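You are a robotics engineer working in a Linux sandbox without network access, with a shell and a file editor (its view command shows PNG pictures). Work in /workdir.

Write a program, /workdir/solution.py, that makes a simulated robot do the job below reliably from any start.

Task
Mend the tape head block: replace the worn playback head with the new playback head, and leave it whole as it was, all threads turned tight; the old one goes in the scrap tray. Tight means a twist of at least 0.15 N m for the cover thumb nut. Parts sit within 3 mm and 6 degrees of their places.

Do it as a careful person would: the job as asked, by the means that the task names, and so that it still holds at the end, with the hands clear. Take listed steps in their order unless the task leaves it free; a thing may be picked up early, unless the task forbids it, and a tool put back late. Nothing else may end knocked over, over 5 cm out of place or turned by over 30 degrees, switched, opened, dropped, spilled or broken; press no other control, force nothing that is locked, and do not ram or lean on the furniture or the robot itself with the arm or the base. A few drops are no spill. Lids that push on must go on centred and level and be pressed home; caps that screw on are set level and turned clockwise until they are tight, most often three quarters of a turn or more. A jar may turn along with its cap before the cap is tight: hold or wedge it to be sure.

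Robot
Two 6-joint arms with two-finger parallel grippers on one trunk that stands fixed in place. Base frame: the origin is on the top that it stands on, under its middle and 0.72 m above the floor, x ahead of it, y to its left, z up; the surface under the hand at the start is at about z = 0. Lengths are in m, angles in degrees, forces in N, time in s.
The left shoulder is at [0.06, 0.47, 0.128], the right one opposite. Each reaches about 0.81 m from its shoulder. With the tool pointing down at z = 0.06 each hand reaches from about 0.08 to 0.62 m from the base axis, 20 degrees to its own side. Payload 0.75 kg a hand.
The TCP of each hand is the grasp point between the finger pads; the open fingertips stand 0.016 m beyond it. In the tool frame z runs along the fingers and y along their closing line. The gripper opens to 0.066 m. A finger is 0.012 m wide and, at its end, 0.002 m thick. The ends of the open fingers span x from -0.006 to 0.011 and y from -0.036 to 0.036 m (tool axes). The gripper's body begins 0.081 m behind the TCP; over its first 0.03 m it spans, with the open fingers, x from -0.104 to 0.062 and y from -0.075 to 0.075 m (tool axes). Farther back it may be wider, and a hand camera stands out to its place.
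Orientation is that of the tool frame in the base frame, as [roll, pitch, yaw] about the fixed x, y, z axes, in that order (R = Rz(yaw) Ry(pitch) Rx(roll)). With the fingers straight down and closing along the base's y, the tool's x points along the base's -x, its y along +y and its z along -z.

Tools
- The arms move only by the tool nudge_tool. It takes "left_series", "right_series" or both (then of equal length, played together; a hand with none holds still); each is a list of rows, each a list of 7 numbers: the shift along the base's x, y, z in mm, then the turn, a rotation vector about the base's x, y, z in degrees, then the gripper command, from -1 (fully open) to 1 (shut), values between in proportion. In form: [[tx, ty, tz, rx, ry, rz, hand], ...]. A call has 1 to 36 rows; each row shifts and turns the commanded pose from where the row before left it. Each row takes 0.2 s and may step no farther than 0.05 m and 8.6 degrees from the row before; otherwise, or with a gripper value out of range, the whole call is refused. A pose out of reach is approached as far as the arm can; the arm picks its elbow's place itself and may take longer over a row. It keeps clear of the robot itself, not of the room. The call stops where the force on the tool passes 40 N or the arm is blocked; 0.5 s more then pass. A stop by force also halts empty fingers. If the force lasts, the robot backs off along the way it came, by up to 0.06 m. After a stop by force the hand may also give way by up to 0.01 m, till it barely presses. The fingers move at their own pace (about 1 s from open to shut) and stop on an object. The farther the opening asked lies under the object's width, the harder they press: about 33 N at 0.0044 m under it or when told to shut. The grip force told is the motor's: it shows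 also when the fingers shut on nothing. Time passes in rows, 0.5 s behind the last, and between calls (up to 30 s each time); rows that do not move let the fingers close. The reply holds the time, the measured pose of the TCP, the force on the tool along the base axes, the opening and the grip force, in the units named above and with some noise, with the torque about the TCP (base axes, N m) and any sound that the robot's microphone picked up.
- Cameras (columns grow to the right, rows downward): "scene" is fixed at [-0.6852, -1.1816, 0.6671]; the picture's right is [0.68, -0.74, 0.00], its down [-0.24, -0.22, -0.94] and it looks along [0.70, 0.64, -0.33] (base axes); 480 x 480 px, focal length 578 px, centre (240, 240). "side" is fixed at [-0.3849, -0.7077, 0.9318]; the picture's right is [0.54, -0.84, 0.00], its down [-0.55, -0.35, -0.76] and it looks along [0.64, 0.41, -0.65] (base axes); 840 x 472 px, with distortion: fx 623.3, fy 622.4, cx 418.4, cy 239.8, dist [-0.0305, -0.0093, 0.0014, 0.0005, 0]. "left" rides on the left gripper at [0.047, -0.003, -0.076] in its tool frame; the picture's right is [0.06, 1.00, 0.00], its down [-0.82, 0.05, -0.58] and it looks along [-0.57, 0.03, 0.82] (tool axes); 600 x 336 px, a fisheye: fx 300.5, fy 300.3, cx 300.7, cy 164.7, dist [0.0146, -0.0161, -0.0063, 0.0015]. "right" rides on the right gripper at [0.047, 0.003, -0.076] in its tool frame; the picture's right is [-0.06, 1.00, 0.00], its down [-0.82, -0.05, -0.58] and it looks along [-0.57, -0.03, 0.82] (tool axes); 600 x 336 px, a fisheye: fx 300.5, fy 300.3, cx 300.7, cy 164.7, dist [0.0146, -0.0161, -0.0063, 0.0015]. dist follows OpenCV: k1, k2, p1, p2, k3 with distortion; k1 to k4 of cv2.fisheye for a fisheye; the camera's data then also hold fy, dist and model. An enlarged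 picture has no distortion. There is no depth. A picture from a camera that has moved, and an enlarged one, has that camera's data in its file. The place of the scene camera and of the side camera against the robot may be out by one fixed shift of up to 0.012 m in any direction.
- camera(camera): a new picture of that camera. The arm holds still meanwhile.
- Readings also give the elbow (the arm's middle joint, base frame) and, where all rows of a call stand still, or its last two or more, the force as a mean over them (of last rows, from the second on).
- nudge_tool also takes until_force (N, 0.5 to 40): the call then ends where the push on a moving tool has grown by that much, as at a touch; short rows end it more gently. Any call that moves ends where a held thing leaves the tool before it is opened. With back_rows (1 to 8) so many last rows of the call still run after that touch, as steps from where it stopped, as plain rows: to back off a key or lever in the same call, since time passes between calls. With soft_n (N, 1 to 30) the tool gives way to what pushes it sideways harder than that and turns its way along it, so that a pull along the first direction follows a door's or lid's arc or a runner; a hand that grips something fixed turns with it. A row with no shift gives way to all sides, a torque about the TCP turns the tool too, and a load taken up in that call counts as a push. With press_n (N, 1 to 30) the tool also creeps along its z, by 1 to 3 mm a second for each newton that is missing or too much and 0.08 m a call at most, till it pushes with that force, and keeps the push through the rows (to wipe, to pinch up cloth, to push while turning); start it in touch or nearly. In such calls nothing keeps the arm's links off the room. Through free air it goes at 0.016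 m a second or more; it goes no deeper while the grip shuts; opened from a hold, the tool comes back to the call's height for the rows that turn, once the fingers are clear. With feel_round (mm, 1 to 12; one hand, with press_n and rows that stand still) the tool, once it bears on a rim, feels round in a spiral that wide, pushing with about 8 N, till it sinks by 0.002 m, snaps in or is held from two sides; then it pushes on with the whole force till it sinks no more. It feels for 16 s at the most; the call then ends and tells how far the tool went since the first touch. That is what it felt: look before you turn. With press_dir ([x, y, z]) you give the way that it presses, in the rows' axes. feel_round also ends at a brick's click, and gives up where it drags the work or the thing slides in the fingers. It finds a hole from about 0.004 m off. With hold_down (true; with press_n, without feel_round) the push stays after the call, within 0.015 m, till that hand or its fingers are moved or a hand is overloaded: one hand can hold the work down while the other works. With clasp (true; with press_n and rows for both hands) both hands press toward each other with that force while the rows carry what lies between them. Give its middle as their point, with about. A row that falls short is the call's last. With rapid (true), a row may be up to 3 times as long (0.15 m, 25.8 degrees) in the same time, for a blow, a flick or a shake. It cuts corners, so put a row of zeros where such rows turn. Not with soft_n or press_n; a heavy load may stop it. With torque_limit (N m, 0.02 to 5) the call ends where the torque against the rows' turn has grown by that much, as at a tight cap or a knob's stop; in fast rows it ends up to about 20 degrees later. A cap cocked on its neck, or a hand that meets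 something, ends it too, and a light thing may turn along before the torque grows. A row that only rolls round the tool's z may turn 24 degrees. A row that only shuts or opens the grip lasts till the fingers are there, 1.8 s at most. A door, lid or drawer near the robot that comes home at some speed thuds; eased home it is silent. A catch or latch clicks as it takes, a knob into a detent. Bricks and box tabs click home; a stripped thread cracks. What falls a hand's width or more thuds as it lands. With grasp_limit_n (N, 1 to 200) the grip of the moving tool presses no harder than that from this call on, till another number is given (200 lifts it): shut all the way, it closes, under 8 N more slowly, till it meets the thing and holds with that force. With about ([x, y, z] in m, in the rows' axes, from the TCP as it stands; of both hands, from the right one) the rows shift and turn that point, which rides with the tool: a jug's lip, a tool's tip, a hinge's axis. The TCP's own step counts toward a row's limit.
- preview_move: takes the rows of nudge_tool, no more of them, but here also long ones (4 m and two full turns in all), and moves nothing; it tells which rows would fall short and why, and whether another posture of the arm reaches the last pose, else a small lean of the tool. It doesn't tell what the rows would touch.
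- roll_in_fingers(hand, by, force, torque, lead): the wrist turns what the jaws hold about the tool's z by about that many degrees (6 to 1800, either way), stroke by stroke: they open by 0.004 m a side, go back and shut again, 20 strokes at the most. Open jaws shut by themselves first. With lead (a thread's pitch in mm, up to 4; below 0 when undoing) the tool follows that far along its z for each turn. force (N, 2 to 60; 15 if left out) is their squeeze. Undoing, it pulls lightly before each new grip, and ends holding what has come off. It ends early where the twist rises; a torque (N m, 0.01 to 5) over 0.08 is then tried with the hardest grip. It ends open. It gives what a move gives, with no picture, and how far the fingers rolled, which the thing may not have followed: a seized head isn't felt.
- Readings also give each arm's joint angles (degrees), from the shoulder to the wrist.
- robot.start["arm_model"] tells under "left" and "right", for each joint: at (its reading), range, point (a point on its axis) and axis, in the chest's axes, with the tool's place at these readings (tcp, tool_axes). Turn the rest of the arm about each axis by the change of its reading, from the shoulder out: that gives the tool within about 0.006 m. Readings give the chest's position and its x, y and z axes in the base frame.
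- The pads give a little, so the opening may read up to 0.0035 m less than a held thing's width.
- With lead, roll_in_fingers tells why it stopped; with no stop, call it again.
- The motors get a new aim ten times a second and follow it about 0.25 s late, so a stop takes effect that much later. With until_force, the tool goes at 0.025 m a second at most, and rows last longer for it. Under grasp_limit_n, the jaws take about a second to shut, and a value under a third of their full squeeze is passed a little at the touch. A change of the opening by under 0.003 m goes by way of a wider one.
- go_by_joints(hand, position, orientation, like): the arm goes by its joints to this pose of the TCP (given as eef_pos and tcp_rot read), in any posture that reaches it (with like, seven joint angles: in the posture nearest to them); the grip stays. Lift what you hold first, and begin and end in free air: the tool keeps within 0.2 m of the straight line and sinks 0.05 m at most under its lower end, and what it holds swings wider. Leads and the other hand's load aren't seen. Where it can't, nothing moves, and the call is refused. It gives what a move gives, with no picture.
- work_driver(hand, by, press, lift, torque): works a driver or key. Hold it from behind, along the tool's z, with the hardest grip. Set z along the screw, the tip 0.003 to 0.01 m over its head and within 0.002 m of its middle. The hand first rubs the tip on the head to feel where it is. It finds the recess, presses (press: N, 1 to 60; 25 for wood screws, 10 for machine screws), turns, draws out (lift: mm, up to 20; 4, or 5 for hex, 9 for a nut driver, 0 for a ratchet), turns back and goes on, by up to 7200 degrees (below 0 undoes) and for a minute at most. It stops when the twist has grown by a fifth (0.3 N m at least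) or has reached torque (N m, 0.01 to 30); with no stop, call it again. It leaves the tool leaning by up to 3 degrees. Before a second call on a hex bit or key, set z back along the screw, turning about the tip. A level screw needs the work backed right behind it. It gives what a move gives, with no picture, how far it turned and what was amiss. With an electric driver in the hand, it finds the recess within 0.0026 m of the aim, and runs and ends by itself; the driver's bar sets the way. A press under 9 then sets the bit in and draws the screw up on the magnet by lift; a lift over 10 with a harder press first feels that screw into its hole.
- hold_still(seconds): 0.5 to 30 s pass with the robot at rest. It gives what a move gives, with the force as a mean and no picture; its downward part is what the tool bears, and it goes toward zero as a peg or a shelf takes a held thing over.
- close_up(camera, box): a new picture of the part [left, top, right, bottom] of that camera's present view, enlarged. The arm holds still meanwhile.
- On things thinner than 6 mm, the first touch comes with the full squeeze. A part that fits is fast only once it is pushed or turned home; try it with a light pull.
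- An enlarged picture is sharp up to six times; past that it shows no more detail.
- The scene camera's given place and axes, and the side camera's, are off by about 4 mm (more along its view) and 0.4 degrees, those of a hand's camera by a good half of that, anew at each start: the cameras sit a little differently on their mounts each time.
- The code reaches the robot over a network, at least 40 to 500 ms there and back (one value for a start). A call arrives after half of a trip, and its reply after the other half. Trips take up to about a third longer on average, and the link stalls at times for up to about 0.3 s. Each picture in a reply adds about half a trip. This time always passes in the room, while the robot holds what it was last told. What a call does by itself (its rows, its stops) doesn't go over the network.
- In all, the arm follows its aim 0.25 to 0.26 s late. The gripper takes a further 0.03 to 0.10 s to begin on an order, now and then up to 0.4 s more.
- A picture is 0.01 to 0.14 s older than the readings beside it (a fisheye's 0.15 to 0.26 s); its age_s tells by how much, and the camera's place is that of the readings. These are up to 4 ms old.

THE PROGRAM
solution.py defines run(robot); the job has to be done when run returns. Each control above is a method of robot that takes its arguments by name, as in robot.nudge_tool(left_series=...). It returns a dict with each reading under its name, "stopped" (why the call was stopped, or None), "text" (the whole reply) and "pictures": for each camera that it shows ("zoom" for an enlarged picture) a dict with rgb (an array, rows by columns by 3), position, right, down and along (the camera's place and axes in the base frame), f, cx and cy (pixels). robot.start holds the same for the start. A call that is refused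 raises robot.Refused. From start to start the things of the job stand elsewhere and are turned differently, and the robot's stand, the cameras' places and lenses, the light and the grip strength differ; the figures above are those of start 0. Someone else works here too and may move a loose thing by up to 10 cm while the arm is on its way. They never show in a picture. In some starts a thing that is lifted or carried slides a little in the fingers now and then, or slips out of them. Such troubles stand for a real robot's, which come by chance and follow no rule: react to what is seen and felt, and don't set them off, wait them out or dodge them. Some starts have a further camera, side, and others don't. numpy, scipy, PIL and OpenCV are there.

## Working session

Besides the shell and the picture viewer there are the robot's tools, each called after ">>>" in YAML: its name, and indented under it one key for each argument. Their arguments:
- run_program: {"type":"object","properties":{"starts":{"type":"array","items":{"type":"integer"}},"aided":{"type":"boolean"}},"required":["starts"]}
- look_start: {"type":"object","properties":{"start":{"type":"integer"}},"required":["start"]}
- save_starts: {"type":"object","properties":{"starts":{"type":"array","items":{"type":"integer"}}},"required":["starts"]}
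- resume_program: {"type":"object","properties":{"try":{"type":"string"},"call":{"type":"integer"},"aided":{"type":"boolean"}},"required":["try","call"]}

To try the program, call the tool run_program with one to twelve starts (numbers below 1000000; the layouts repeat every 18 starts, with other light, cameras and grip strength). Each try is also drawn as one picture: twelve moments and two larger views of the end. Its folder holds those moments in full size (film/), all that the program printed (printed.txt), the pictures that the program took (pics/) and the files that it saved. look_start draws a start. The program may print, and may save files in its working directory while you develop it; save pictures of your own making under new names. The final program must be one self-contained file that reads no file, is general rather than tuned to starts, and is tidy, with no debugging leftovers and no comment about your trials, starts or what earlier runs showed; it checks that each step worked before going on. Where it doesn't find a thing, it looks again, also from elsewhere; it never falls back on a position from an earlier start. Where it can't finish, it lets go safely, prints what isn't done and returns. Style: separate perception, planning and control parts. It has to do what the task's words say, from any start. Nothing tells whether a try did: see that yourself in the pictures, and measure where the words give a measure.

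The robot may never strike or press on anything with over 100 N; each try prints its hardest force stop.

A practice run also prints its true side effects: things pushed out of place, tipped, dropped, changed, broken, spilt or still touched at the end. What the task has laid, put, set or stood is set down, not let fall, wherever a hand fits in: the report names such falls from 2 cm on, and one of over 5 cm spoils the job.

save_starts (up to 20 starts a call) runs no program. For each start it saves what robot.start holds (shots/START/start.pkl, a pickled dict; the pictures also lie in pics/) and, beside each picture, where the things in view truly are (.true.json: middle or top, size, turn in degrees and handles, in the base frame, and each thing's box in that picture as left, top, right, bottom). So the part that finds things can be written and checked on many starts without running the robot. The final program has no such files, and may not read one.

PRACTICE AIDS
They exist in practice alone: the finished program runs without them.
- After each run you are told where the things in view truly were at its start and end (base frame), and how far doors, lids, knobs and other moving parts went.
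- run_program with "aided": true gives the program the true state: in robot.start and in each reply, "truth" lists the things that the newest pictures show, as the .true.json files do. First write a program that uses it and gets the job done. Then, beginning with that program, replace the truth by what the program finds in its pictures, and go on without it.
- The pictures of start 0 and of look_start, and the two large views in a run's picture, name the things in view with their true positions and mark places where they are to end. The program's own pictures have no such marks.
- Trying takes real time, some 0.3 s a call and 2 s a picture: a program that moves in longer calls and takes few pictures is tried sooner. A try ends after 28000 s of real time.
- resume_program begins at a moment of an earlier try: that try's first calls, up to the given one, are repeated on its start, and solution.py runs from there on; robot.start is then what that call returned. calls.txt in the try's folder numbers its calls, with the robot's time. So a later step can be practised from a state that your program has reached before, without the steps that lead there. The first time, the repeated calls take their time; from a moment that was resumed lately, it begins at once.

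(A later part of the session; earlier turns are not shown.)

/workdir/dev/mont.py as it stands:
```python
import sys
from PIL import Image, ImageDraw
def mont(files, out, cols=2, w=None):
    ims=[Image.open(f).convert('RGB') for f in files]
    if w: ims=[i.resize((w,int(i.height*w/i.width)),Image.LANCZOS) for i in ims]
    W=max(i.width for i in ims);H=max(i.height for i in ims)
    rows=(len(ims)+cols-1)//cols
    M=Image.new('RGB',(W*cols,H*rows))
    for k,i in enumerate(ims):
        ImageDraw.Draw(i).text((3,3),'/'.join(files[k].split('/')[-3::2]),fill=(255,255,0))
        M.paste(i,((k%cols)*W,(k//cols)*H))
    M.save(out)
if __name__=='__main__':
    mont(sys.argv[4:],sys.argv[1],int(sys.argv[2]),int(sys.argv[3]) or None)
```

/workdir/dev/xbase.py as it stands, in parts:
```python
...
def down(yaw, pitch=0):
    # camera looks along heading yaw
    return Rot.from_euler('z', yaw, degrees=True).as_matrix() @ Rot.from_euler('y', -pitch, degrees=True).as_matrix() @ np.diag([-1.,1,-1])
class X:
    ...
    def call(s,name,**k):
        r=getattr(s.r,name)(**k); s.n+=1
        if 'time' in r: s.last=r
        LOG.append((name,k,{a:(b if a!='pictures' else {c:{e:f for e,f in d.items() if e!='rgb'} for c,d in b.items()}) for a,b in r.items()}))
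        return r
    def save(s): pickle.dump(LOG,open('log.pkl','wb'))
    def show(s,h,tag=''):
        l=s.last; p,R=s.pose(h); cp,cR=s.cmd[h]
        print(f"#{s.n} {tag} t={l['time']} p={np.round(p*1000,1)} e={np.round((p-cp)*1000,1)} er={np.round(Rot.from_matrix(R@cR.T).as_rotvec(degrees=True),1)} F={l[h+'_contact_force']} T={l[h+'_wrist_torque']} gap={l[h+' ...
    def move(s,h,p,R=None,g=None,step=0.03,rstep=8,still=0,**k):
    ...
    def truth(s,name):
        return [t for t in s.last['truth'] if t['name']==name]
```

```bash
cd /workdir; d=$(ls -d runs/* | tail -1); ls $d $d/pics; cat $d/printed.txt | cut -c1-260
```

```text
runs/003_start4:
calls.txt
film
film.png
log.pkl
pics
printed.txt
solution.py

runs/003_start4/pics:
000_left.json
000_left.png
000_right.json
000_right.png
000_scene.json
000_scene.png
000_side.json
000_side.png
005_right.json
005_right.png
006_zoom.json
006_zoom.png
064_right.json
064_right.png
065_zoom.json
065_zoom.png
066_zoom.json
066_zoom.png
067_zoom.json
067_zoom.png
068_zoom.json
068_zoom.png
071_right.json
071_right.png
073_right.json
073_right.png
074_zoom.json
074_zoom.png
/workdir/runs/003_start4 ['.link', 'solution.py', 'printed.txt', 'pics']
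#1 above t=3.3 p=[ 282.2 -141.3  209.8] e=[ 34.2 -41.3   9.8] er=[-1.8 -1.7 -4.4] F=[4.8, 5.9, 3.6] T=[0.13, -0.03, -0.02] gap=0.066 gf=0.1 q=[57.2, 7.7, 0.0, 83.9, -2.4, 89.1, 73.6] stop=stopped in row 11 (right hand): the force on the tool passed its limit a
time: 3.3
left_eef_pos: [0.3057, 0.0191, 0.2258]
left_tcp_rot: [177.9, 0.0, -178.8]
left_contact_force: [4.3, -4.1, 3.5]
left_wrist_torque: [0.02, 0.06, -0.05]
left_finger_gap: 0.0662
left_grasp_force: 0.0
left_joint angles: [61.7, 40.5, 0.0, 28.5, -1.0, 112.9, 62.5]
left_elbow: [0.1719, 0.2579, 0.3149]
right_eef_pos: [0.2822, -0.1413, 0.2098]
right_tcp_rot: [-178.7, 2.1, 163.6]
right_contact_force: [4.8, 5.9, 3.6]
right_wrist_torque: [0.13, -0.03, -0.02]
right_finger_gap: 0.066
right_grasp_force: 0.1
right_joint angles: [57.2, 7.7, 0.0, 83.9, -2.4, 89.1, 73.6]
right_elbow: [0.1138, -0.3903, 0.418]
right joints allow a turn about the tool's z of: [100.0, -240.0]
chest position: [0.0, -0.0001, 0.128]
chest axes: [[1.0, 0.0, 0.0], [0.0, 1.0, 0.0], [0.0, 0.0, 1.0]]
stops so far: 1, the hardest at 41 N
stopped in row 11 (right hand): the force on the tool passed its limit at 41 N (the readings are from after the stop) (hand on the other arm); the commanded pose is now the measured one
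#2 zero t=4.3 p=[ 281.8 -141.9  209.1] e=[ 33.8 -41.9   9.1] er=[-1.9 -1.7 -4.4] F=[3.9, 3.7, 3.4] T=[0.27, -0.06, -0.01] gap=0.066 gf=0.0 q=[57.1, 7.6, 0.0, 84.0, -2.4, 89.1, 73.6] stop=None
#3 zero t=6.0 p=[ 281.6 -142.1  208.9] e=[ 33.6 -42.1   8.9] er=[-2.  -1.7 -4.4] F=[3.5, 3.3, 2.4] T=[0.19, -0.02, 0.02] gap=0.066 gf=0.1 q=[57.2, 7.6, 0.0, 84.1, -2.4, 89.1, 73.6] stop=None
taken
#6 ax0 1 t=7.8 p=[ 281.6 -142.4  208.8] e=[ 32.6 -42.4   8.8] er=[-2.  -1.7 -4.2] F=[-0.8, -0.6, -0.3] T=[0.21, -0.1, 0.02] gap=0.066 gf=0.0 q=[57.1, 7.6, 0.0, 84.2, -2.4, 89.1, 73.4] stop=None
#7 ax0 1 t=8.8 p=[ 281.6 -142.4  208.5] e=[ 31.6 -42.4   8.5] er=[-1.9 -1.6 -4.1] F=[-0.1, -1.3, -1.1] T=[0.18, -0.12, 0.03] gap=0.066 gf=0.1 q=[57.1, 7.6, 0.0, 84.2, -2.3, 89.1, 73.3] stop=None
#8 ax0 1 t=9.8 p=[ 281.7 -142.5  208.5] e=[ 30.7 -42.5   8.5] er=[-1.9 -1.6 -4. ] F=[-0.6, -3.3, -2.4] T=[0.16, -0.13, 0.03] gap=0.066 gf=0.2 q=[57.1, 7.6, 0.0, 84.2, -2.3, 89.1, 73.2] stop=None
#9 ax0 1 t=10.8 p=[ 282.5 -143.   209. ] e=[ 30.5 -43.    9. ] er=[-1.9 -1.6 -4. ] F=[-3.2, -3.6, -2.8] T=[0.1, -0.13, 0.04] gap=0.066 gf=0.1 q=[56.9, 7.5, 0.0, 84.2, -2.3, 89.1, 73.0] stop=None
#10 ax0 1 t=11.8 p=[ 282.9 -143.1  209.2] e=[ 29.9 -43.1   9.2] er=[-1.8 -1.6 -4. ] F=[-3.0, -4.3, -3.6] T=[0.15, -0.13, 0.06] gap=0.066 gf=0.1 q=[56.9, 7.5, 0.0, 84.1, -2.3, 89.1, 72.9] stop=None
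#11 ax0 1 t=12.8 p=[ 284.3 -144.1  209.4] e=[ 30.3 -44.1   9.4] er=[-1.8 -1.6 -4.1] F=[-3.1, -4.4, -3.3] T=[-0.06, -0.02, -0.02] gap=0.066 gf=0.0 q=[56.6, 7.5, 0.0, 84.1, -2.3, 89.1, 72.8] stop=None
#12 ax0 1 t=13.8 p=[ 284.5 -144.   209.6] e=[ 29.5 -44.    9.6] er=[-1.8 -1.6 -4.2] F=[-4.1, -4.1, -2.3] T=[-0.02, -0.02, -0.03] gap=0.066 gf=0.0 q=[56.6, 7.6, 0.0, 84.1, -2.3, 89.1, 72.8] stop=None
#13 ax0 1 t=14.7 p=[ 285.3 -143.8  210.3] e=[ 29.3 -43.8  10.3] er=[-1.7 -1.7 -4.1] F=[-4.1, -5.3, -4.0] T=[0.04, -0.1, -0.01] gap=0.066 gf=0.1 q=[56.5, 7.6, 0.0, 83.9, -2.3, 89.1, 72.7] stop=None
#14 ax0 -1 t=15.7 p=[ 285.8 -143.8  210.6] e=[ 30.8 -43.8  10.6] er=[-1.7 -1.7 -4.1] F=[-3.7, -5.4, -2.6] T=[0.03, -0.08, 0.02] gap=0.066 gf=0.1 q=[56.5, 7.6, 0.0, 83.8, -2.3, 89.1, 72.7] stop=None
#15 ax0 -1 t=16.7 p=[ 285.8 -143.6  210.8] e=[ 31.8 -43.6  10.8] er=[-1.6 -1.8 -4.1] F=[-2.5, -3.1, -2.0] T=[0.01, -0.07, 0.03] gap=0.066 gf=0.0 q=[56.5, 7.6, 0.0, 83.8, -2.3, 89.1, 72.7] stop=None
#16 ax0 -1 t=17.7 p=[ 285.9 -143.4  211. ] e=[ 32.9 -43.4  11. ] er=[-1.6 -1.8 -4.2] F=[-0.6, -3.7, -1.7] T=[0.27, -0.06, 0.01] gap=0.066 gf=0.1 q=[56.5, 7.6, 0.0, 83.8, -2.3, 89.1, 72.7] stop=None
#17 ax0 -1 t=18.7 p=[ 285.9 -143.4  211. ] e=[ 33.9 -43.4  11. ] er=[-1.6 -1.8 -4.2] F=[0.9, -0.2, -0.6] T=[0.22, -0.06, 0.03] gap=0.066 gf=0.1 q=[56.5, 7.6, 0.0, 83.7, -2.3, 89.1, 72.7] stop=None
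#18 ax0 -1 t=19.6 p=[ 285.7 -143.3  211. ] e=[ 34.7 -43.3  11. ] er=[-1.6 -1.8 -4.4] F=[2.1, 0.3, 2.3] T=[0.42, -0.03, 0.02] gap=0.066 gf=0.1 q=[56.5, 7.6, 0.0, 83.8, -2.3, 89.1, 73.0] stop=None
#19 ax0 -1 t=20.6 p=[ 285.6 -143.3  210.9] e=[ 35.6 -43.3  10.9] er=[-1.6 -1.8 -4.5] F=[3.2, -0.3, 1.8] T=[0.27, 0.01, -0.01] gap=0.066 gf=0.0 q=[56.6, 7.6, 0.0, 83.8, -2.3, 89.1, 73.1] stop=None
#20 ax0 -1 t=21.6 p=[ 285.2 -143.4  210.8] e=[ 36.2 -43.4  10.8] er=[-1.7 -1.7 -4.7] F=[5.7, 2.4, 4.3] T=[0.36, 0.06, -0.04] gap=0.066 gf=0.0 q=[56.6, 7.6, 0.0, 83.8, -2.3, 89.1, 73.3] stop=None
#21 ax0 -1 t=22.5 p=[ 283.9 -143.5  209.4] e=[ 35.9 -43.5   9.4] er=[-1.9 -1.6 -4.6] F=[4.5, 1.6, 6.0] T=[0.64, 0.05, -0.07] gap=0.066 gf=0.1 q=[56.7, 7.6, 0.0, 84.1, -2.3, 89.1, 73.4] stop=None
#22 ax1 1 t=23.5 p=[ 283.6 -143.6  209.2] e=[ 35.6 -44.6   9.2] er=[-1.9 -1.6 -4.7] F=[2.3, -0.5, 0.6] T=[0.49, 0.02, -0.04] gap=0.066 gf=0.0 q=[56.8, 7.5, 0.0, 84.1, -2.3, 89.1, 73.5] stop=None
#23 ax1 1 t=24.5 p=[ 283.5 -143.6  209.2] e=[ 35.5 -45.6   9.2] er=[-1.9 -1.6 -4.8] F=[2.6, -1.6, 0.3] T=[0.38, 0.09, -0.08] gap=0.066 gf=0.0 q=[56.8, 7.5, 0.0, 84.2, -2.3, 89.1, 73.6] stop=None
#24 ax1 1 t=25.4 p=[ 283.4 -143.6  209.3] e=[ 35.4 -46.6   9.3] er=[-1.9 -1.7 -4.9] F=[0.2, -5.4, -2.2] T=[0.51, 0.02, -0.08] gap=0.066 gf=0.1 q=[56.8, 7.5, 0.0, 84.2, -2.3, 89.1, 73.7] stop=None
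#25 ax1 1 t=26.4 p=[ 283.5 -143.5  209.4] e=[ 35.5 -47.5   9.4] er=[-1.9 -1.7 -5. ] F=[-0.6, -7.5, -3.3] T=[0.5, 0.08, -0.08] gap=0.066 gf=0.1 q=[56.8, 7.5, 0.0, 84.1, -2.4, 89.1, 73.8] stop=None
#26 ax1 1 t=27.4 p=[ 283.4 -143.5  209.5] e=[ 35.4 -48.5   9.5] er=[-2.  -1.7 -5.1] F=[-2.5, -11.7, -5.7] T=[0.43, 0.05, -0.13] gap=0.066 gf=0.1 q=[56.8, 7.5, 0.0, 84.1, -2.4, 89.2, 74.0] stop=None
#27 ax1 1 t=28.4 p=[ 283.3 -143.6  209.7] e=[ 35.3 -49.6   9.7] er=[-2.  -1.8 -5.2] F=[-3.2, -13.1, -7.5] T=[0.5, 0.06, -0.11] gap=0.066 gf=0.0 q=[56.9, 7.6, 0.0, 84.0, -2.5, 89.3, 74.1] stop=None
#28 ax1 1 t=29.4 p=[ 284.4 -143.3  210.4] e=[ 36.4 -50.3  10.4] er=[-2.3 -1.9 -5.5] F=[-2.8, -14.9, -5.7] T=[0.67, 0.14, -0.11] gap=0.066 gf=0.1 q=[56.9, 7.8, 0.0, 83.6, -2.7, 89.6, 74.4] stop=None
#29 ax1 1 t=30.3 p=[ 284.7 -143.   210.6] e=[ 36.7 -51.   10.6] er=[-2.2 -1.9 -5.6] F=[-2.8, -16.9, -6.3] T=[0.83, 0.17, -0.2] gap=0.066 gf=0.1 q=[56.9, 7.9, 0.0, 83.5, -2.7, 89.6, 74.5] stop=None
#30 ax1 -1 t=31.3 p=[ 284.8 -142.8  210.8] e=[ 36.8 -49.8  10.8] er=[-2.2 -1.9 -5.6] F=[-1.6, -13.9, -5.5] T=[0.67, 0.13, -0.14] gap=0.066 gf=0.0 q=[56.9, 7.9, 0.0, 83.4, -2.7, 89.6, 74.5] stop=None
#31 ax1 -1 t=32.3 p=[ 284.9 -142.9  211. ] e=[ 36.9 -48.9  11. ] er=[-2.2 -1.9 -5.6] F=[-0.2, -9.4, -1.9] T=[0.55, 0.13, -0.18] gap=0.066 gf=0.1 q=[56.9, 7.9, 0.0, 83.4, -2.7, 89.6, 74.5] stop=None
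#32 ax1 -1 t=33.3 p=[ 284.9 -142.8  211.1] e=[ 36.9 -47.8  11.1] er=[-2.2 -1.9 -5.6] F=[0.4, -8.9, -2.4] T=[0.56, 0.14, -0.17] gap=0.066 gf=0.2 q=[56.9, 7.9, 0.0, 83.4, -2.7, 89.6, 74.5] stop=None
#33 ax1 -1 t=34.3 p=[ 284.9 -142.8  211.1] e=[ 36.9 -46.8  11.1] er=[-2.2 -1.9 -5.6] F=[2.4, -4.7, 0.6] T=[0.41, 0.16, -0.2] gap=0.066 gf=0.0 q=[56.9, 7.9, 0.0, 83.3, -2.7, 89.6, 74.5] stop=None
#34 ax1 -1 t=35.2 p=[ 284.9 -142.7  211.1] e=[ 36.9 -45.7  11.1] er=[-2.1 -1.9 -5.5] F=[4.4, -2.2, 3.4] T=[0.52, 0.22, -0.19] gap=0.066 gf=0.0 q=[56.9, 7.9, 0.0, 83.4, -2.7, 89.6, 74.4] stop=None
#35 ax1 -1 t=36.2 p=[ 284.9 -142.5  210.8] e=[ 36.9 -44.5  10.8] er=[-2.  -2.  -5.5] F=[6.0, 0.8, 6.0] T=[0.62, 0.15, -0.2] gap=0.066 gf=0.2 q=[56.9, 7.8, 0.0, 83.5, -2.7, 89.4, 74.4] stop=None
#36 ax1 -1 t=37.2 p=[ 284.6 -142.5  210. ] e=[ 36.6 -43.5  10. ] er=[-1.9 -1.9 -5.3] F=[5.8, 1.7, 5.7] T=[0.5, 0.14, -0.17] gap=0.066 gf=0.1 q=[56.9, 7.8, 0.0, 83.6, -2.6, 89.3, 74.2] stop=None
#37 ax1 -1 t=38.2 p=[ 283.4 -142.7  208.5] e=[ 35.4 -42.7   8.5] er=[-2.1 -1.6 -4.8] F=[5.1, 3.1, 3.5] T=[0.14, 0.06, -0.13] gap=0.066 gf=0.0 q=[56.9, 7.8, 0.0, 84.0, -2.4, 89.3, 73.8] stop=None
#38 ax2 1 t=39.2 p=[ 283.2 -142.8  208.3] e=[ 35.2 -42.8   7.3] er=[-2.2 -1.6 -4.8] F=[3.7, 4.1, 1.4] T=[0.1, 0.06, -0.07] gap=0.066 gf=0.0 q=[56.9, 7.8, 0.0, 84.0, -2.4, 89.2, 73.7] stop=None
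#39 ax2 1 t=40.2 p=[ 283.  -143.   208.4] e=[ 35.  -43.    6.4] er=[-2.1 -1.5 -4.7] F=[1.4, 0.2, -1.0] T=[0.17, -0.13, -0.07] gap=0.066 gf=0.1 q=[56.9, 7.8, 0.0, 84.0, -2.4, 89.3, 73.7] stop=None
#40 ax2 1 t=41.1 p=[ 282.9 -143.1  208.5] e=[ 34.9 -43.1   5.5] er=[-2.1 -1.5 -4.7] F=[2.1, 0.1, -2.1] T=[0.23, -0.12, -0.04] gap=0.066 gf=0.0 q=[56.9, 7.7, 0.0, 84.0, -2.4, 89.3, 73.7] stop=None
#41 ax2 1 t=42.1 p=[ 282.3 -143.4  208.6] e=[ 34.3 -43.4   4.6] er=[-2.2 -1.5 -4.6] F=[1.1, -1.1, -2.3] T=[0.08, -0.13, -0.02] gap=0.066 gf=0.1 q=[57.0, 7.7, 0.0, 84.0, -2.4, 89.5, 73.6] stop=None
#42 ax2 1 t=43.0 p=[ 281.8 -144.   209. ] e=[ 33.8 -44.    4. ] er=[-2.4 -1.3 -4.6] F=[-1.1, -3.7, -4.8] T=[0.11, -0.07, -0.06] gap=0.066 gf=0.0 q=[57.0, 7.7, 0.0, 84.0, -2.4, 89.7, 73.6] stop=None
#43 ax2 1 t=44.0 p=[ 281.6 -144.2  209.3] e=[ 33.6 -44.2   3.3] er=[-2.5 -1.3 -4.6] F=[-0.7, -4.4, -5.9] T=[0.1, -0.01, -0.06] gap=0.066 gf=0.1 q=[57.0, 7.7, 0.0, 83.9, -2.4, 89.9, 73.6] stop=None
#44 ax2 1 t=45.0 p=[ 281.1 -144.7  209.8] e=[ 33.1 -44.7   2.8] er=[-2.7 -1.3 -4.6] F=[-0.8, -5.5, -6.5] T=[0.12, 0.01, -0.08] gap=0.066 gf=0.0 q=[57.0, 7.7, 0.0, 83.8, -2.4, 90.1, 73.6] stop=None
#45 ax2 1 t=46.0 p=[ 281.2 -144.9  211.2] e=[ 33.2 -44.9   3.2] er=[-2.7 -1.3 -4.6] F=[-1.3, -6.1, -6.6] T=[0.33, 0.01, -0.08] gap=0.066 gf=0.0 q=[57.0, 7.7, 0.0, 83.6, -2.4, 90.4, 73.6] stop=None
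#46 ax2 -1 t=47.0 p=[ 281.3 -144.8  211.6] e=[ 33.3 -44.8   4.6] er=[-2.7 -1.3 -4.6] F=[-0.9, -3.6, -3.6] T=[0.1, 0.04, -0.03] gap=0.066 gf=0.0 q=[57.0, 7.7, 0.0, 83.5, -2.4, 90.5, 73.6] stop=None
#47 ax2 -1 t=48.0 p=[ 281.2 -144.6  211.8] e=[ 33.2 -44.6   5.8] er=[-2.6 -1.3 -4.6] F=[-0.3, -1.9, -2.7] T=[-0.07, 0.11, -0.05] gap=0.066 gf=0.0 q=[57.0, 7.7, 0.0, 83.5, -2.4, 90.4, 73.6] stop=None
#48 ax2 -1 t=49.0 p=[ 281.6 -144.4  211.9] e=[ 33.6 -44.4   6.9] er=[-2.5 -1.3 -4.6] F=[2.0, -0.9, -0.8] T=[0.07, 0.15, -0.07] gap=0.066 gf=0.0 q=[57.0, 7.7, 0.0, 83.5, -2.4, 90.3, 73.5] stop=None
#49 ax2 -1 t=50.0 p=[ 282.  -144.   211.6] e=[ 34.  -44.    7.6] er=[-2.3 -1.5 -4.6] F=[3.7, -0.5, 0.5] T=[0.13, 0.17, -0.06] gap=0.066 gf=0.0 q=[57.0, 7.6, 0.0, 83.5, -2.4, 90.1, 73.5] stop=None
#50 ax2 -1 t=51.0 p=[ 282.4 -143.6  211.4] e=[ 34.4 -43.6   8.4] er=[-2.1 -1.5 -4.6] F=[3.8, 2.1, 4.0] T=[0.23, 0.16, -0.03] gap=0.066 gf=0.1 q=[56.9, 7.6, 0.0, 83.6, -2.4, 89.9, 73.5] stop=None
#51 ax2 -1 t=51.9 p=[ 283.  -143.1  211.2] e=[ 35.  -43.1   9.2] er=[-2.1 -1.6 -4.6] F=[3.6, 1.5, 3.1] T=[0.27, 0.14, -0.01] gap=0.066 gf=0.0 q=[56.9, 7.6, 0.0, 83.7, -2.4, 89.7, 73.5] stop=None
#52 ax2 -1 t=52.9 p=[ 283.2 -142.9  211. ] e=[ 35.2 -42.9  10. ] er=[-2.  -1.7 -4.6] F=[4.9, 3.0, 5.0] T=[0.36, 0.13, -0.06] gap=0.066 gf=0.1 q=[56.9, 7.6, 0.0, 83.7, -2.4, 89.5, 73.5] stop=None
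#53 ax2 -1 t=53.8 p=[ 283.2 -143.   210.3] e=[ 35.2 -43.   10.3] er=[-1.9 -1.7 -4.6] F=[4.7, 3.6, 4.0] T=[0.21, 0.07, -0.02] gap=0.066 gf=0.0 q=[56.9, 7.6, 0.0, 83.9, -2.4, 89.3, 73.5] stop=None
#54 low t=55.2 p=[ 281.6 -144.2  138.3] e=[ 33.6 -44.2  18.3] er=[-0.9 -2.2 -4.2] F=[0.6, 0.1, 3.8] T=[-0.13, 0.04, 0.0] gap=0.066 gf=0.0 q=[56.9, 8.4, 0.0, 96.6, -2.3, 74.6, 73.7] stop=None
#60 half t=58.5 p=[ 280.7 -144.3  135.9] e=[ 32.7 -44.3  15.9] er=[-0.9 -2.1 -4.2] F=[2.2, 1.1, 3.8] T=[-0.1, 0.13, 0.01] gap=0.0332 gf=0.0 q=[57.0, 8.5, 0.0, 97.0, -2.4, 74.2, 73.8] stop=None
#62 shut t=60.3 p=[ 280.5 -144.5  135.5] e=[ 32.5 -44.5  15.5] er=[-1.1 -2.2 -4.2] F=[0.1, -1.5, 2.0] T=[-0.06, 0.09, 0.02] gap=0.0001 gf=25.7 q=[57.1, 8.5, 0.0, 97.1, -2.5, 74.2, 73.9] stop=None
```

```bash
cd /workdir; p=runs/003_start4/pics; python3 dev/mont.py dev/m.png 3 0 $p/005_right.png $p/064_right.png $p/073_right.png $p/065_zoom.png $p/066_zoom.png $p/067_zoom.png; for i in 064_right 065_zoom 066_zoom 067_zoom 068_zoom; do cat $p/$i.json; echo; done; python3 -c "
from PIL import Image
for i in ['065','066','067','068']: print(Image.open('$p/'+i+'_zoom.png').size)"
```

```text
{"position": [0.2339, -0.1278, 0.2124], "right": [0.3361, 0.9419, -0.0042], "down": [0.7488, -0.2644, 0.6077], "along": [0.5713, -0.2074, -0.7941], "f": 300.5, "cx": 300.7, "cy": 164.7, "fy": 300.3, "dist": [0.0146, -0.0161, -0.0063, 0.0015], "model": "fisheye", "age_s": 0.243}
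{"position": [0.2338, -0.1279, 0.2122], "right": [0.336, 0.9419, -0.0045], "down": [0.7489, -0.2642, 0.6077], "along": [0.5712, -0.2076, -0.7942], "f": 418.2, "cx": 301.4, "cy": 292.1, "age_s": 0.233}
{"position": [0.2338, -0.1279, 0.2121], "right": [0.336, 0.9419, -0.0049], "down": [0.7491, -0.264, 0.6076], "along": [0.571, -0.2078, -0.7942], "f": 139.9, "cx": 299.8, "cy": 299.8, "age_s": 0.257}
{"position": [0.2338, -0.1279, 0.212], "right": [0.3359, 0.9419, -0.0052], "down": [0.7492, -0.2638, 0.6075], "along": [0.5709, -0.208, -0.7943], "f": 1760.1, "cx": 304.1, "cy": 389.1, "age_s": 0.26}
{"position": [0.2336, -0.1279, 0.2117], "right": [0.3359, 0.9418, -0.0055], "down": [0.7494, -0.2637, 0.6072], "along": [0.5705, -0.2081, -0.7945], "f": 855.4, "cx": 302.1, "cy": 344.5, "age_s": 0.25}
(600, 600)
(600, 600)
(600, 600)
(600, 600)
```

View /workdir/dev/m.png

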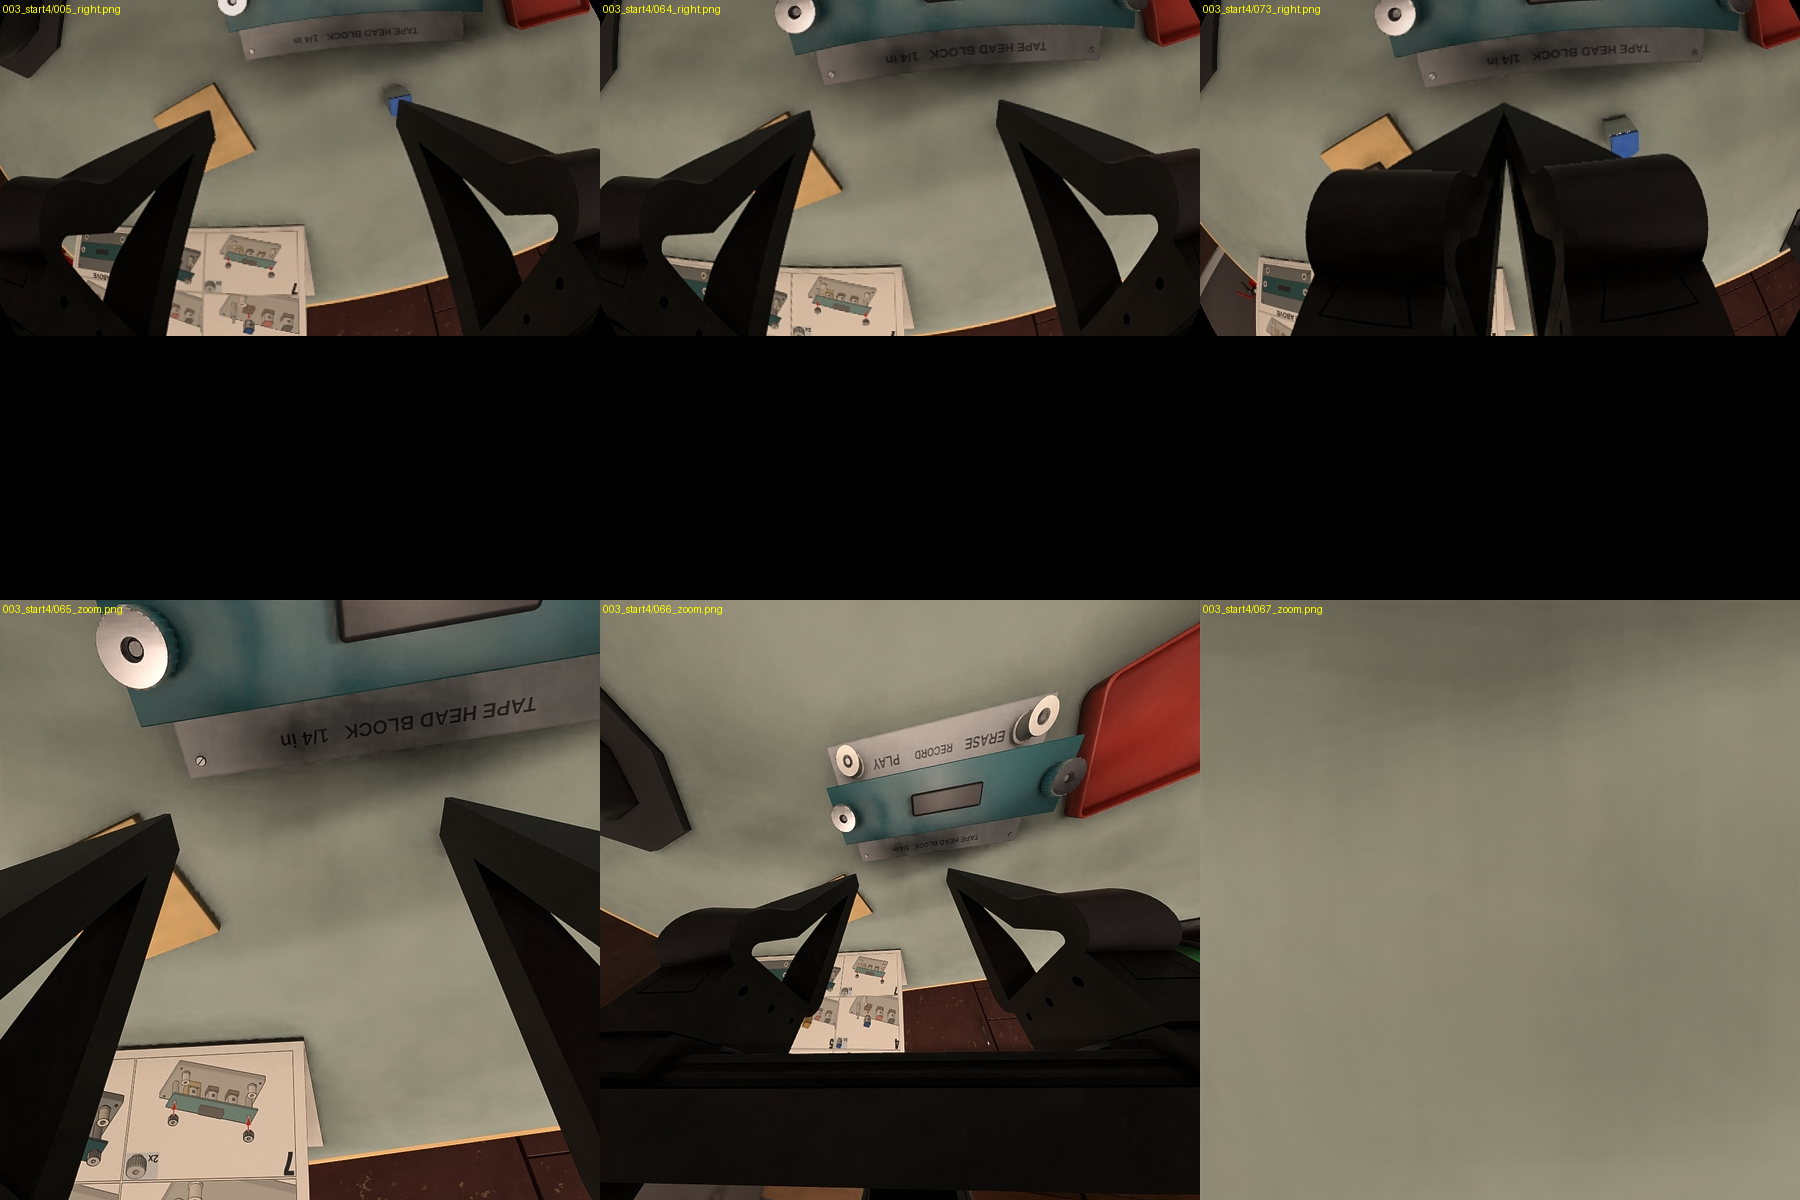

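```bash
cd /workdir; cat >> dev/xbase.py <<'EOF'
    def park(s,h):
        sg=1 if h=='left' else -1
        p=s.cmd[h][0].copy(); p[2]=max(p[2],0.27); s.move(h,p)
        s.move(h,[0.26,0.45*sg,0.30],down(0),step=0.04)
def proj(pic,P):
    d=np.array(P)-pic['position']; z=d@pic['along']
    return np.array([pic['cx']+pic['f']*(d@pic['right'])/z, pic['cy']+pic['f']*(d@pic['down'])/z])
EOF
cat dev/xbase.py > solution.py; cat >> solution.py <<'EOF'
def run(robot):
    x=X(robot)
    hd=x.truth('playback head')[0]; c=np.array(hd['centre']); print(hd)
    pl=x.truth('head block plate')[0]; pc=np.array(pl['centre']); yaw=pl['yaw']
    h='right' if c[1]<0.05 else 'left'
    x.park('left'); x.park('right')
    for cam in ('side','scene'):
        u=proj(robot.start['pictures'][cam],c)
        x.call('close_up',camera=cam,box=[int(u[0]-40),int(u[1]-40),int(u[0]+40),int(u[1]+40)])
    sh=np.array([0.06,0.47 if h=='left' else -0.47]); rad=np.degrees(np.arctan2(*(c[:2]-sh)[::-1]))
    x.move(h,[c[0],c[1],0.22],down(rad))
    for a in (-135,-45,45,135):
        d=np.array([np.cos(np.radians(rad+a)),np.sin(np.radians(rad+a)),0])
        x.move(h,[c[0],c[1],0.13],down(rad+a)); 
        x.move(h,np.array([c[0],c[1],0.105])-0.05*d,down(rad+a),still=3); x.show(h)
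        x.call('camera',camera=h)
        x.call('close_up',camera=h,box=[230,70,370,210])
    x.save()
EOF
```

```text
(no output)
```

>>> run_program:
  starts: [3,9,11,16,4]
  aided: true

```text
start 3: the program ran to its end; ended at 28 s after 23 calls; force stops 0; side effects: none; picture: runs/004_start3/film.png
truly, at the start (base frame, m): head block plate middle [0.281, -0.115, 0.037], turned -98.0 degrees; tape guide middle [0.252, -0.03, 0.032], turned -98.0 degrees; tape guide middle [0.229, -0.189, 0.032], turned -98.0 degrees; hum shield middle [0.274, -0.163, 0.037], turned -98.0 degrees; head cover middle [0.281, -0.115, 0.067], turned -98.0 degrees; erase head middle [0.288, -0.068, 0.035], turned -98.0 degrees; record head middle [0.281, -0.115, 0.035], turned -98.0 degrees; playback head middle [0.318, -0.365, 0.011], turned 42.0 degrees; cover thumb nut middle [0.294, -0.028, 0.069], turned -98.0 degrees; cover thumb nut middle [0.268, -0.203, 0.069], turned -98.0 degrees; worn playback head middle [0.274, -0.163, 0.035], turned -98.0 degrees; scrap top [0.256, 0.117, 0.004], turned -80.0 degrees; scrap tray middle [0.256, 0.117, 0.011], turned -80.0 degrees; spare head board middle [0.328, -0.297, 0.009], turned -99.0 degrees; head block leaflet middle [0.562, -0.413, 0.133], turned -93.0 degrees
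truly, at the end (base frame, m): head block plate middle [0.281, -0.115, 0.037], turned -98.0 degrees; tape guide middle [0.252, -0.03, 0.032], turned -98.0 degrees; tape guide middle [0.229, -0.189, 0.032], turned -98.0 degrees; hum shield middle [0.274, -0.163, 0.037], turned -98.0 degrees; head cover middle [0.281, -0.115, 0.067], turned -98.0 degrees; erase head middle [0.288, -0.068, 0.035], turned -98.0 degrees; record head middle [0.281, -0.115, 0.035], turned -98.0 degrees; playback head middle [0.318, -0.365, 0.011], turned 42.0 degrees; cover thumb nut middle [0.294, -0.028, 0.069], turned -98.0 degrees; cover thumb nut middle [0.268, -0.203, 0.069], turned -98.0 degrees; worn playback head middle [0.274, -0.163, 0.035], turned -98.0 degrees; scrap top [0.256, 0.117, 0.004], turned -80.0 degrees; spare head board middle [0.328, -0.297, 0.009], turned -99.0 degrees; head block leaflet middle [0.562, -0.413, 0.133], turned -93.0 degrees; scrap tray middle [0.256, 0.117, 0.011], turned -80.0 degrees
{'name': 'playback head', 'centre': [0.318, -0.365, 0.011], 'size': [0.022, 0.022, 0.032], 'yaw': 42.0, 'tilt': 90, 'foot_top_z': [0.0, 0.022]}
#9  t=14.1 p=[ 332.5 -323.3  106. ] e=[-4.9 -4.4  1. ] er=[-1.1  0.4 -0.1] F=[-5.6, -3.2, 0.5] T=[-0.05, 0.14, 0.0] gap=0.066 gf=0.0 q=[28.8, -3.8, 0.0, 118.5, -0.9, 66.1, 142.1] stop=None
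#13  t=18.8 p=[ 271.1 -346.5  104.1] e=[-0.8 -0.9 -0.9] er=[-0.4  0.6 -0. ] F=[6.7, 2.6, 0.7] T=[-0.03, 0.17, 0.0] gap=0.066 gf=0.1 q=[30.3, -15.7, 0.0, 131.2, 0.0, 65.2, 53.2] stop=None
#17  t=23.5 p=[ 296.2 -410.8  104.4] e=[-2.4  0.3 -0.6] er=[ 0.3  2.  -0.2] F=[6.4, 1.8, 0.3] T=[-0.06, 0.12, 0.0] gap=0.066 gf=0.2 q=[13.4, -15.1, 0.0, 130.6, 0.7, 66.5, -53.9] stop=None
#21  t=28.3 p=[ 356.9 -386.3  105.9] e=[-7.2 -1.9  0.9] er=[-0.7  1.6 -0. ] F=[-5.7, -1.6, -1.5] T=[0.03, 0.13, -0.08] gap=0.066 gf=0.0 q=[15.9, -3.4, 0.0, 118.1, -0.3, 66.9, -141.1] stop=None

start 9: the program ran to its end; ended at 29 s after 23 calls; force stops 0; side effects: none; picture: runs/004_start9/film.png
truly, at the start (base frame, m): head block plate middle [0.32, -0.02, 0.037], turned 32.0 degrees; tape guide middle [0.274, -0.097, 0.032], turned 32.0 degrees; tape guide middle [0.41, -0.013, 0.032], turned 32.0 degrees; hum shield middle [0.361, 0.005, 0.037], turned 32.0 degrees; head cover middle [0.32, -0.02, 0.067], turned 32.0 degrees; erase head middle [0.279, -0.045, 0.035], turned 32.0 degrees; record head middle [0.32, -0.02, 0.035], turned 32.0 degrees; playback head middle [0.388, 0.182, 0.011], turned 163.0 degrees; cover thumb nut middle [0.245, -0.066, 0.069], turned 32.0 degrees; cover thumb nut middle [0.395, 0.026, 0.069], turned 32.0 degrees; worn playback head middle [0.361, 0.005, 0.035], turned 32.0 degrees; scrap top [0.172, 0.137, 0.004], turned 96.0 degrees; spare head board middle [0.431, 0.256, 0.009], turned 50.0 degrees; scrap tray middle [0.172, 0.137, 0.011], turned 96.0 degrees
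truly, at the end (base frame, m): head block plate middle [0.32, -0.02, 0.037], turned 32.0 degrees; tape guide middle [0.274, -0.097, 0.032], turned 32.0 degrees; tape guide middle [0.41, -0.013, 0.032], turned 32.0 degrees; hum shield middle [0.361, 0.005, 0.037], turned 32.0 degrees; head cover middle [0.32, -0.02, 0.067], turned 32.0 degrees; erase head middle [0.279, -0.045, 0.035], turned 32.0 degrees; record head middle [0.32, -0.02, 0.035], turned 32.0 degrees; playback head middle [0.388, 0.182, 0.011], turned 163.0 degrees; cover thumb nut middle [0.245, -0.066, 0.069], turned 32.0 degrees; cover thumb nut middle [0.395, 0.026, 0.069], turned 32.0 degrees; worn playback head middle [0.361, 0.005, 0.035], turned 32.0 degrees; scrap top [0.172, 0.137, 0.004], turned 96.0 degrees; spare head board middle [0.431, 0.256, 0.009], turned 50.0 degrees; scrap tray middle [0.172, 0.137, 0.011], turned 96.0 degrees
{'name': 'playback head', 'centre': [0.388, 0.182, 0.011], 'size': [0.022, 0.022, 0.032], 'yaw': 163.0, 'tilt': 90, 'foot_top_z': [0.0, 0.022]}
#9  t=14.4 p=[432.3 185.9 103.5] e=[-5.6  0.7 -1.5] er=[1.5 1.7 0.1] F=[-6.7, 5.1, -1.0] T=[0.08, 0.16, 0.0] gap=0.066 gf=0.1 q=[37.4, 25.8, 0.0, 77.5, -0.1, 78.9, -138.8] stop=None
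#13  t=19.2 p=[383.4 232.8  99. ] e=[-1.4  0.9 -6. ] er=[0.4 2.5 0.2] F=[6.1, -5.1, -0.6] T=[0.13, 0.09, 0.01] gap=0.066 gf=0.1 q=[35.7, 13.7, 0.0, 97.2, 1.1, 71.5, -50.8] stop=None
#17  t=24.0 p=[337.  178.7  97.4] e=[-1.1 -0.1 -7.6] er=[ 0.8  0.9 -0. ] F=[5.2, -5.9, 0.9] T=[0.16, 0.09, 0.03] gap=0.066 gf=0.1 q=[46.4, 13.3, 0.0, 98.1, 0.1, 69.9, 50.1] stop=None
#21  t=28.9 p=[390.7 134.9 108. ] e=[-0.5  2.8  3. ] er=[ 1.4 -0.2 -0.2] F=[-5.6, 6.4, -1.1] T=[-0.08, -0.09, -0.04] gap=0.066 gf=0.0 q=[45.8, 25.1, 0.0, 77.7, -1.1, 78.0, 139.5] stop=None

start 11: the program ran to its end; ended at 31 s after 23 calls; force stops 0; side effects: none; picture: runs/004_start11/film.png
truly, at the start (base frame, m): head block plate middle [0.197, -0.034, 0.037], turned -99.0 degrees; tape guide middle [0.168, 0.051, 0.032], turned -99.0 degrees; tape guide middle [0.144, -0.107, 0.032], turned -99.0 degrees; hum shield middle [0.19, -0.082, 0.037], turned -99.0 degrees; head cover middle [0.197, -0.034, 0.067], turned -99.0 degrees; erase head middle [0.204, 0.013, 0.035], turned -99.0 degrees; record head middle [0.197, -0.034, 0.035], turned -99.0 degrees; playback head middle [0.09, -0.249, 0.011], turned -4.0 degrees; cover thumb nut middle [0.21, 0.053, 0.069], turned -99.0 degrees; cover thumb nut middle [0.184, -0.121, 0.069], turned -99.0 degrees; worn playback head middle [0.19, -0.082, 0.035], turned -99.0 degrees; scrap top [0.13, 0.179, 0.004], turned -73.0 degrees; head block leaflet middle [0.431, -0.36, 0.133], turned -85.0 degrees; spare head board middle [0.164, -0.234, 0.009], turned -60.0 degrees; scrap tray middle [0.13, 0.179, 0.011], turned -73.0 degrees
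truly, at the end (base frame, m): head block plate middle [0.197, -0.034, 0.037], turned -99.0 degrees; tape guide middle [0.168, 0.051, 0.032], turned -99.0 degrees; tape guide middle [0.144, -0.107, 0.032], turned -99.0 degrees; hum shield middle [0.19, -0.082, 0.037], turned -99.0 degrees; head cover middle [0.197, -0.034, 0.067], turned -99.0 degrees; erase head middle [0.204, 0.013, 0.035], turned -99.0 degrees; record head middle [0.197, -0.034, 0.035], turned -99.0 degrees; playback head middle [0.09, -0.249, 0.011], turned -4.0 degrees; cover thumb nut middle [0.21, 0.053, 0.069], turned -99.0 degrees; cover thumb nut middle [0.184, -0.121, 0.069], turned -99.0 degrees; worn playback head middle [0.19, -0.082, 0.035], turned -99.0 degrees; scrap top [0.13, 0.179, 0.004], turned -73.0 degrees; spare head board middle [0.164, -0.234, 0.009], turned -60.0 degrees; head block leaflet middle [0.431, -0.36, 0.133], turned -85.0 degrees; scrap tray middle [0.13, 0.179, 0.011], turned -73.0 degrees
{'name': 'playback head', 'centre': [0.09, -0.249, 0.011], 'size': [0.022, 0.022, 0.032], 'yaw': -4.0, 'tilt': 90, 'foot_top_z': [0.0, 0.022]}
#9  t=15.7 p=[  58.6 -216.2  106.1] e=[-1.1 -7.   1.1] er=[-1.2 -1.1  0.1] F=[-0.1, -6.2, -1.0] T=[-0.17, 0.03, -0.02] gap=0.0663 gf=0.0 q=[91.2, -13.8, 0.0, 129.0, -1.2, 65.9, 144.2] stop=None
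#13  t=20.9 p=[  51.1 -279.8  108.3] e=[ 0.9 -0.5  3.3] er=[0.1 0.1 0.1] F=[1.4, 5.8, 0.3] T=[-0.17, 0.08, 0.0] gap=0.0663 gf=0.1 q=[92.6, -28.0, 0.0, 140.1, 0.1, 67.8, 55.1] stop=None
#17  t=25.9 p=[ 118.9 -290.4  107.5] e=[-1.4 -1.6  2.5] er=[-0.9  1.6 -0.1] F=[1.2, 5.8, 0.9] T=[-0.16, 0.1, -0.02] gap=0.0663 gf=0.1 q=[70.6, -27.0, 0.0, 139.6, 1.2, 68.8, -57.1] stop=None
#21  t=30.9 p=[ 126.6 -224.3  109.2] e=[-3.2 -5.6  4.2] er=[-2.   0.2  0. ] F=[-2.4, -5.8, -0.6] T=[-0.15, 0.1, -0.06] gap=0.0663 gf=0.1 q=[75.1, -13.3, 0.0, 127.9, -0.3, 67.4, -142.1] stop=None

start 16: the program ran to its end; ended at 34 s after 23 calls; force stops 0; side effects: none; picture: runs/004_start16/film.png
truly, at the start (base frame, m): head block plate middle [0.256, 0.013, 0.037], turned -85.0 degrees; tape guide middle [0.208, 0.089, 0.032], turned -85.0 degrees; tape guide middle [0.222, -0.07, 0.032], turned -85.0 degrees; hum shield middle [0.26, -0.035, 0.037], turned -85.0 degrees; head cover middle [0.256, 0.013, 0.067], turned -85.0 degrees; erase head middle [0.252, 0.061, 0.035], turned -85.0 degrees; record head middle [0.256, 0.013, 0.035], turned -85.0 degrees; playback head middle [0.343, -0.194, 0.011], turned 96.0 degrees; cover thumb nut middle [0.248, 0.1, 0.069], turned -85.0 degrees; cover thumb nut middle [0.263, -0.075, 0.069], turned -85.0 degrees; worn playback head middle [0.26, -0.035, 0.035], turned -85.0 degrees; scrap top [0.307, 0.207, 0.004], turned -85.0 degrees; scrap tray middle [0.307, 0.207, 0.011], turned -85.0 degrees; spare head board middle [0.268, -0.183, 0.009], turned -86.0 degrees; head block leaflet middle [0.605, -0.402, 0.133], turned -86.0 degrees
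truly, at the end (base frame, m): head block plate middle [0.256, 0.013, 0.037], turned -85.0 degrees; tape guide middle [0.208, 0.089, 0.032], turned -85.0 degrees; tape guide middle [0.222, -0.07, 0.032], turned -85.0 degrees; hum shield middle [0.26, -0.035, 0.037], turned -85.0 degrees; head cover middle [0.256, 0.013, 0.067], turned -85.0 degrees; erase head middle [0.252, 0.061, 0.035], turned -85.0 degrees; record head middle [0.256, 0.013, 0.035], turned -85.0 degrees; playback head middle [0.343, -0.194, 0.011], turned 96.0 degrees; cover thumb nut middle [0.248, 0.1, 0.069], turned -85.0 degrees; cover thumb nut middle [0.263, -0.075, 0.069], turned -85.0 degrees; worn playback head middle [0.26, -0.035, 0.035], turned -85.0 degrees; scrap top [0.307, 0.207, 0.004], turned -85.0 degrees; spare head board middle [0.268, -0.183, 0.009], turned -86.0 degrees; head block leaflet middle [0.605, -0.402, 0.133], turned -86.0 degrees; scrap tray middle [0.307, 0.207, 0.011], turned -85.0 degrees
{'name': 'playback head', 'centre': [0.343, -0.194, 0.011], 'size': [0.022, 0.022, 0.032], 'yaw': 96.0, 'tilt': 90, 'foot_top_z': [-0.001, 0.023]}
#9  t=16.9 p=[ 338.8 -150.3  110.3] e=[-4.8 -6.3  5.3] er=[-1.8 -0.1  0.4] F=[-3.2, -6.5, -0.6] T=[-0.12, 0.13, 0.02] gap=0.0661 gf=0.0 q=[49.5, 16.5, 0.0, 90.8, -1.2, 74.0, 140.0] stop=None
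#13  t=22.4 p=[ 291.5 -194.6  102.6] e=[-1.5 -1.2 -2.4] er=[-0.3  0.3  0. ] F=[5.5, 6.3, 0.5] T=[-0.12, 0.12, 0.0] gap=0.0661 gf=0.0 q=[49.9, 5.2, 0.0, 108.2, 0.1, 67.1, 50.6] stop=None
#17  t=28.2 p=[ 339.2 -245.5  102.1] e=[-3.2 -1.5 -2.9] er=[-0.4  2.4  0.1] F=[6.1, 6.6, -0.9] T=[-0.09, 0.15, -0.03] gap=0.0661 gf=0.0 q=[38.2, 6.0, 0.0, 107.3, 1.2, 68.9, -51.7] stop=None
#21  t=33.7 p=[ 388.3 -199.9  109.8] e=[-4.7 -5.3  4.8] er=[-1.8  1.9 -0.1] F=[-7.2, -4.7, -0.3] T=[-0.09, 0.15, -0.01] gap=0.0661 gf=0.0 q=[39.5, 17.5, 0.0, 89.3, -0.2, 75.7, -139.7] stop=None

start 4: the program ran to its end; ended at 35 s after 23 calls; force stops 0; side effects: none; picture: runs/004_start4/film.png
truly, at the start (base frame, m): head block plate middle [0.248, -0.1, 0.037], turned -102.0 degrees; tape guide middle [0.224, -0.013, 0.032], turned -102.0 degrees; tape guide middle [0.191, -0.17, 0.032], turned -102.0 degrees; hum shield middle [0.238, -0.147, 0.037], turned -102.0 degrees; head cover middle [0.248, -0.1, 0.067], turned -102.0 degrees; erase head middle [0.258, -0.053, 0.035], turned -102.0 degrees; record head middle [0.248, -0.1, 0.035], turned -102.0 degrees; playback head middle [0.371, -0.088, 0.016], turned 86.0 degrees; cover thumb nut middle [0.266, -0.013, 0.069], turned -102.0 degrees; cover thumb nut middle [0.23, -0.186, 0.069], turned -102.0 degrees; worn playback head middle [0.238, -0.147, 0.035], turned -102.0 degrees; scrap top [0.266, 0.114, 0.004], turned -85.0 degrees; scrap tray middle [0.266, 0.114, 0.011], turned -85.0 degrees; head block leaflet middle [0.559, -0.466, 0.133], turned -104.0 degrees; spare head board middle [0.344, -0.298, 0.009], turned -85.0 degrees
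truly, at the end (base frame, m): head block plate middle [0.248, -0.1, 0.037], turned -102.0 degrees; tape guide middle [0.224, -0.013, 0.032], turned -102.0 degrees; tape guide middle [0.191, -0.17, 0.032], turned -102.0 degrees; hum shield middle [0.238, -0.147, 0.037], turned -102.0 degrees; head cover middle [0.248, -0.1, 0.067], turned -102.0 degrees; erase head middle [0.258, -0.053, 0.035], turned -102.0 degrees; record head middle [0.248, -0.1, 0.035], turned -102.0 degrees; playback head middle [0.432, -0.121, 0.011], turned 33.0 degrees; cover thumb nut middle [0.266, -0.013, 0.069], turned -102.0 degrees; cover thumb nut middle [0.23, -0.186, 0.069], turned -102.0 degrees; worn playback head middle [0.238, -0.147, 0.035], turned -102.0 degrees; scrap top [0.266, 0.114, 0.004], turned -85.0 degrees; spare head board middle [0.344, -0.298, 0.009], turned -85.0 degrees; scrap tray middle [0.266, 0.114, 0.011], turned -85.0 degrees; head block leaflet middle [0.559, -0.466, 0.133], turned -104.0 degrees
{'name': 'playback head', 'centre': [0.371, -0.088, 0.016], 'size': [0.022, 0.022, 0.032], 'yaw': 86.0, 'tilt': 0, 'foot_top_z': [0.0, 0.032]}
#9  t=17.4 p=[364.6 -41.4 103.5] e=[-1.3 -3.1 -1.5] er=[-1.8  0.2  0. ] F=[-8.0, -10.5, -2.4] T=[0.16, -0.09, 0.03] gap=0.066 gf=0.1 q=[54.9, 38.3, 0.0, 56.2, -0.9, 87.1, 139.0] stop=None
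#13  t=23.1 p=[320.6 -96.   90. ] e=[ -0.7  -2.9 -15. ] er=[-1.9  0.4 -0.1] F=[6.5, 8.2, -0.8] T=[-0.14, 0.05, -0.01] gap=0.066 gf=0.0 q=[55.4, 23.8, 0.0, 83.4, -0.7, 74.6, 49.9] stop=None
#17  t=28.8 p=[ 371.  -137.7   91.8] e=[ -5.1   0.  -13.2] er=[-0.9  1.9  0.1] F=[7.4, 7.9, 0.4] T=[-0.14, 0.09, 0.01] gap=0.066 gf=0.0 q=[46.6, 23.7, 0.0, 83.3, 0.8, 75.0, -49.7] stop=None
#21  t=34.6 p=[415.7 -84.3 104. ] e=[-5.  -1.4 -1. ] er=[-1.2  1.7 -0. ] F=[-9.8, -9.6, -2.8] T=[0.18, -0.08, -0.02] gap=0.066 gf=0.1 q=[47.2, 38.2, 0.0, 56.2, 0.4, 87.6, -138.7] stop=None
```

```bash
cd /workdir; ls runs; ls runs/*start3/pics
```

```text
002_start0
003_start4
004_start11
004_start16
004_start3
004_start4
004_start9
000_left.json
000_left.png
000_right.json
000_right.png
000_scene.json
000_scene.png
000_side.json
000_side.png
006_zoom.json
006_zoom.png
007_zoom.json
007_zoom.png
012_right.json
012_right.png
013_zoom.json
013_zoom.png
017_right.json
017_right.png
018_zoom.json
018_zoom.png
021_right.json
021_right.png
022_zoom.json
022_zoom.png
026_right.json
026_right.png
027_zoom.json
027_zoom.png
```

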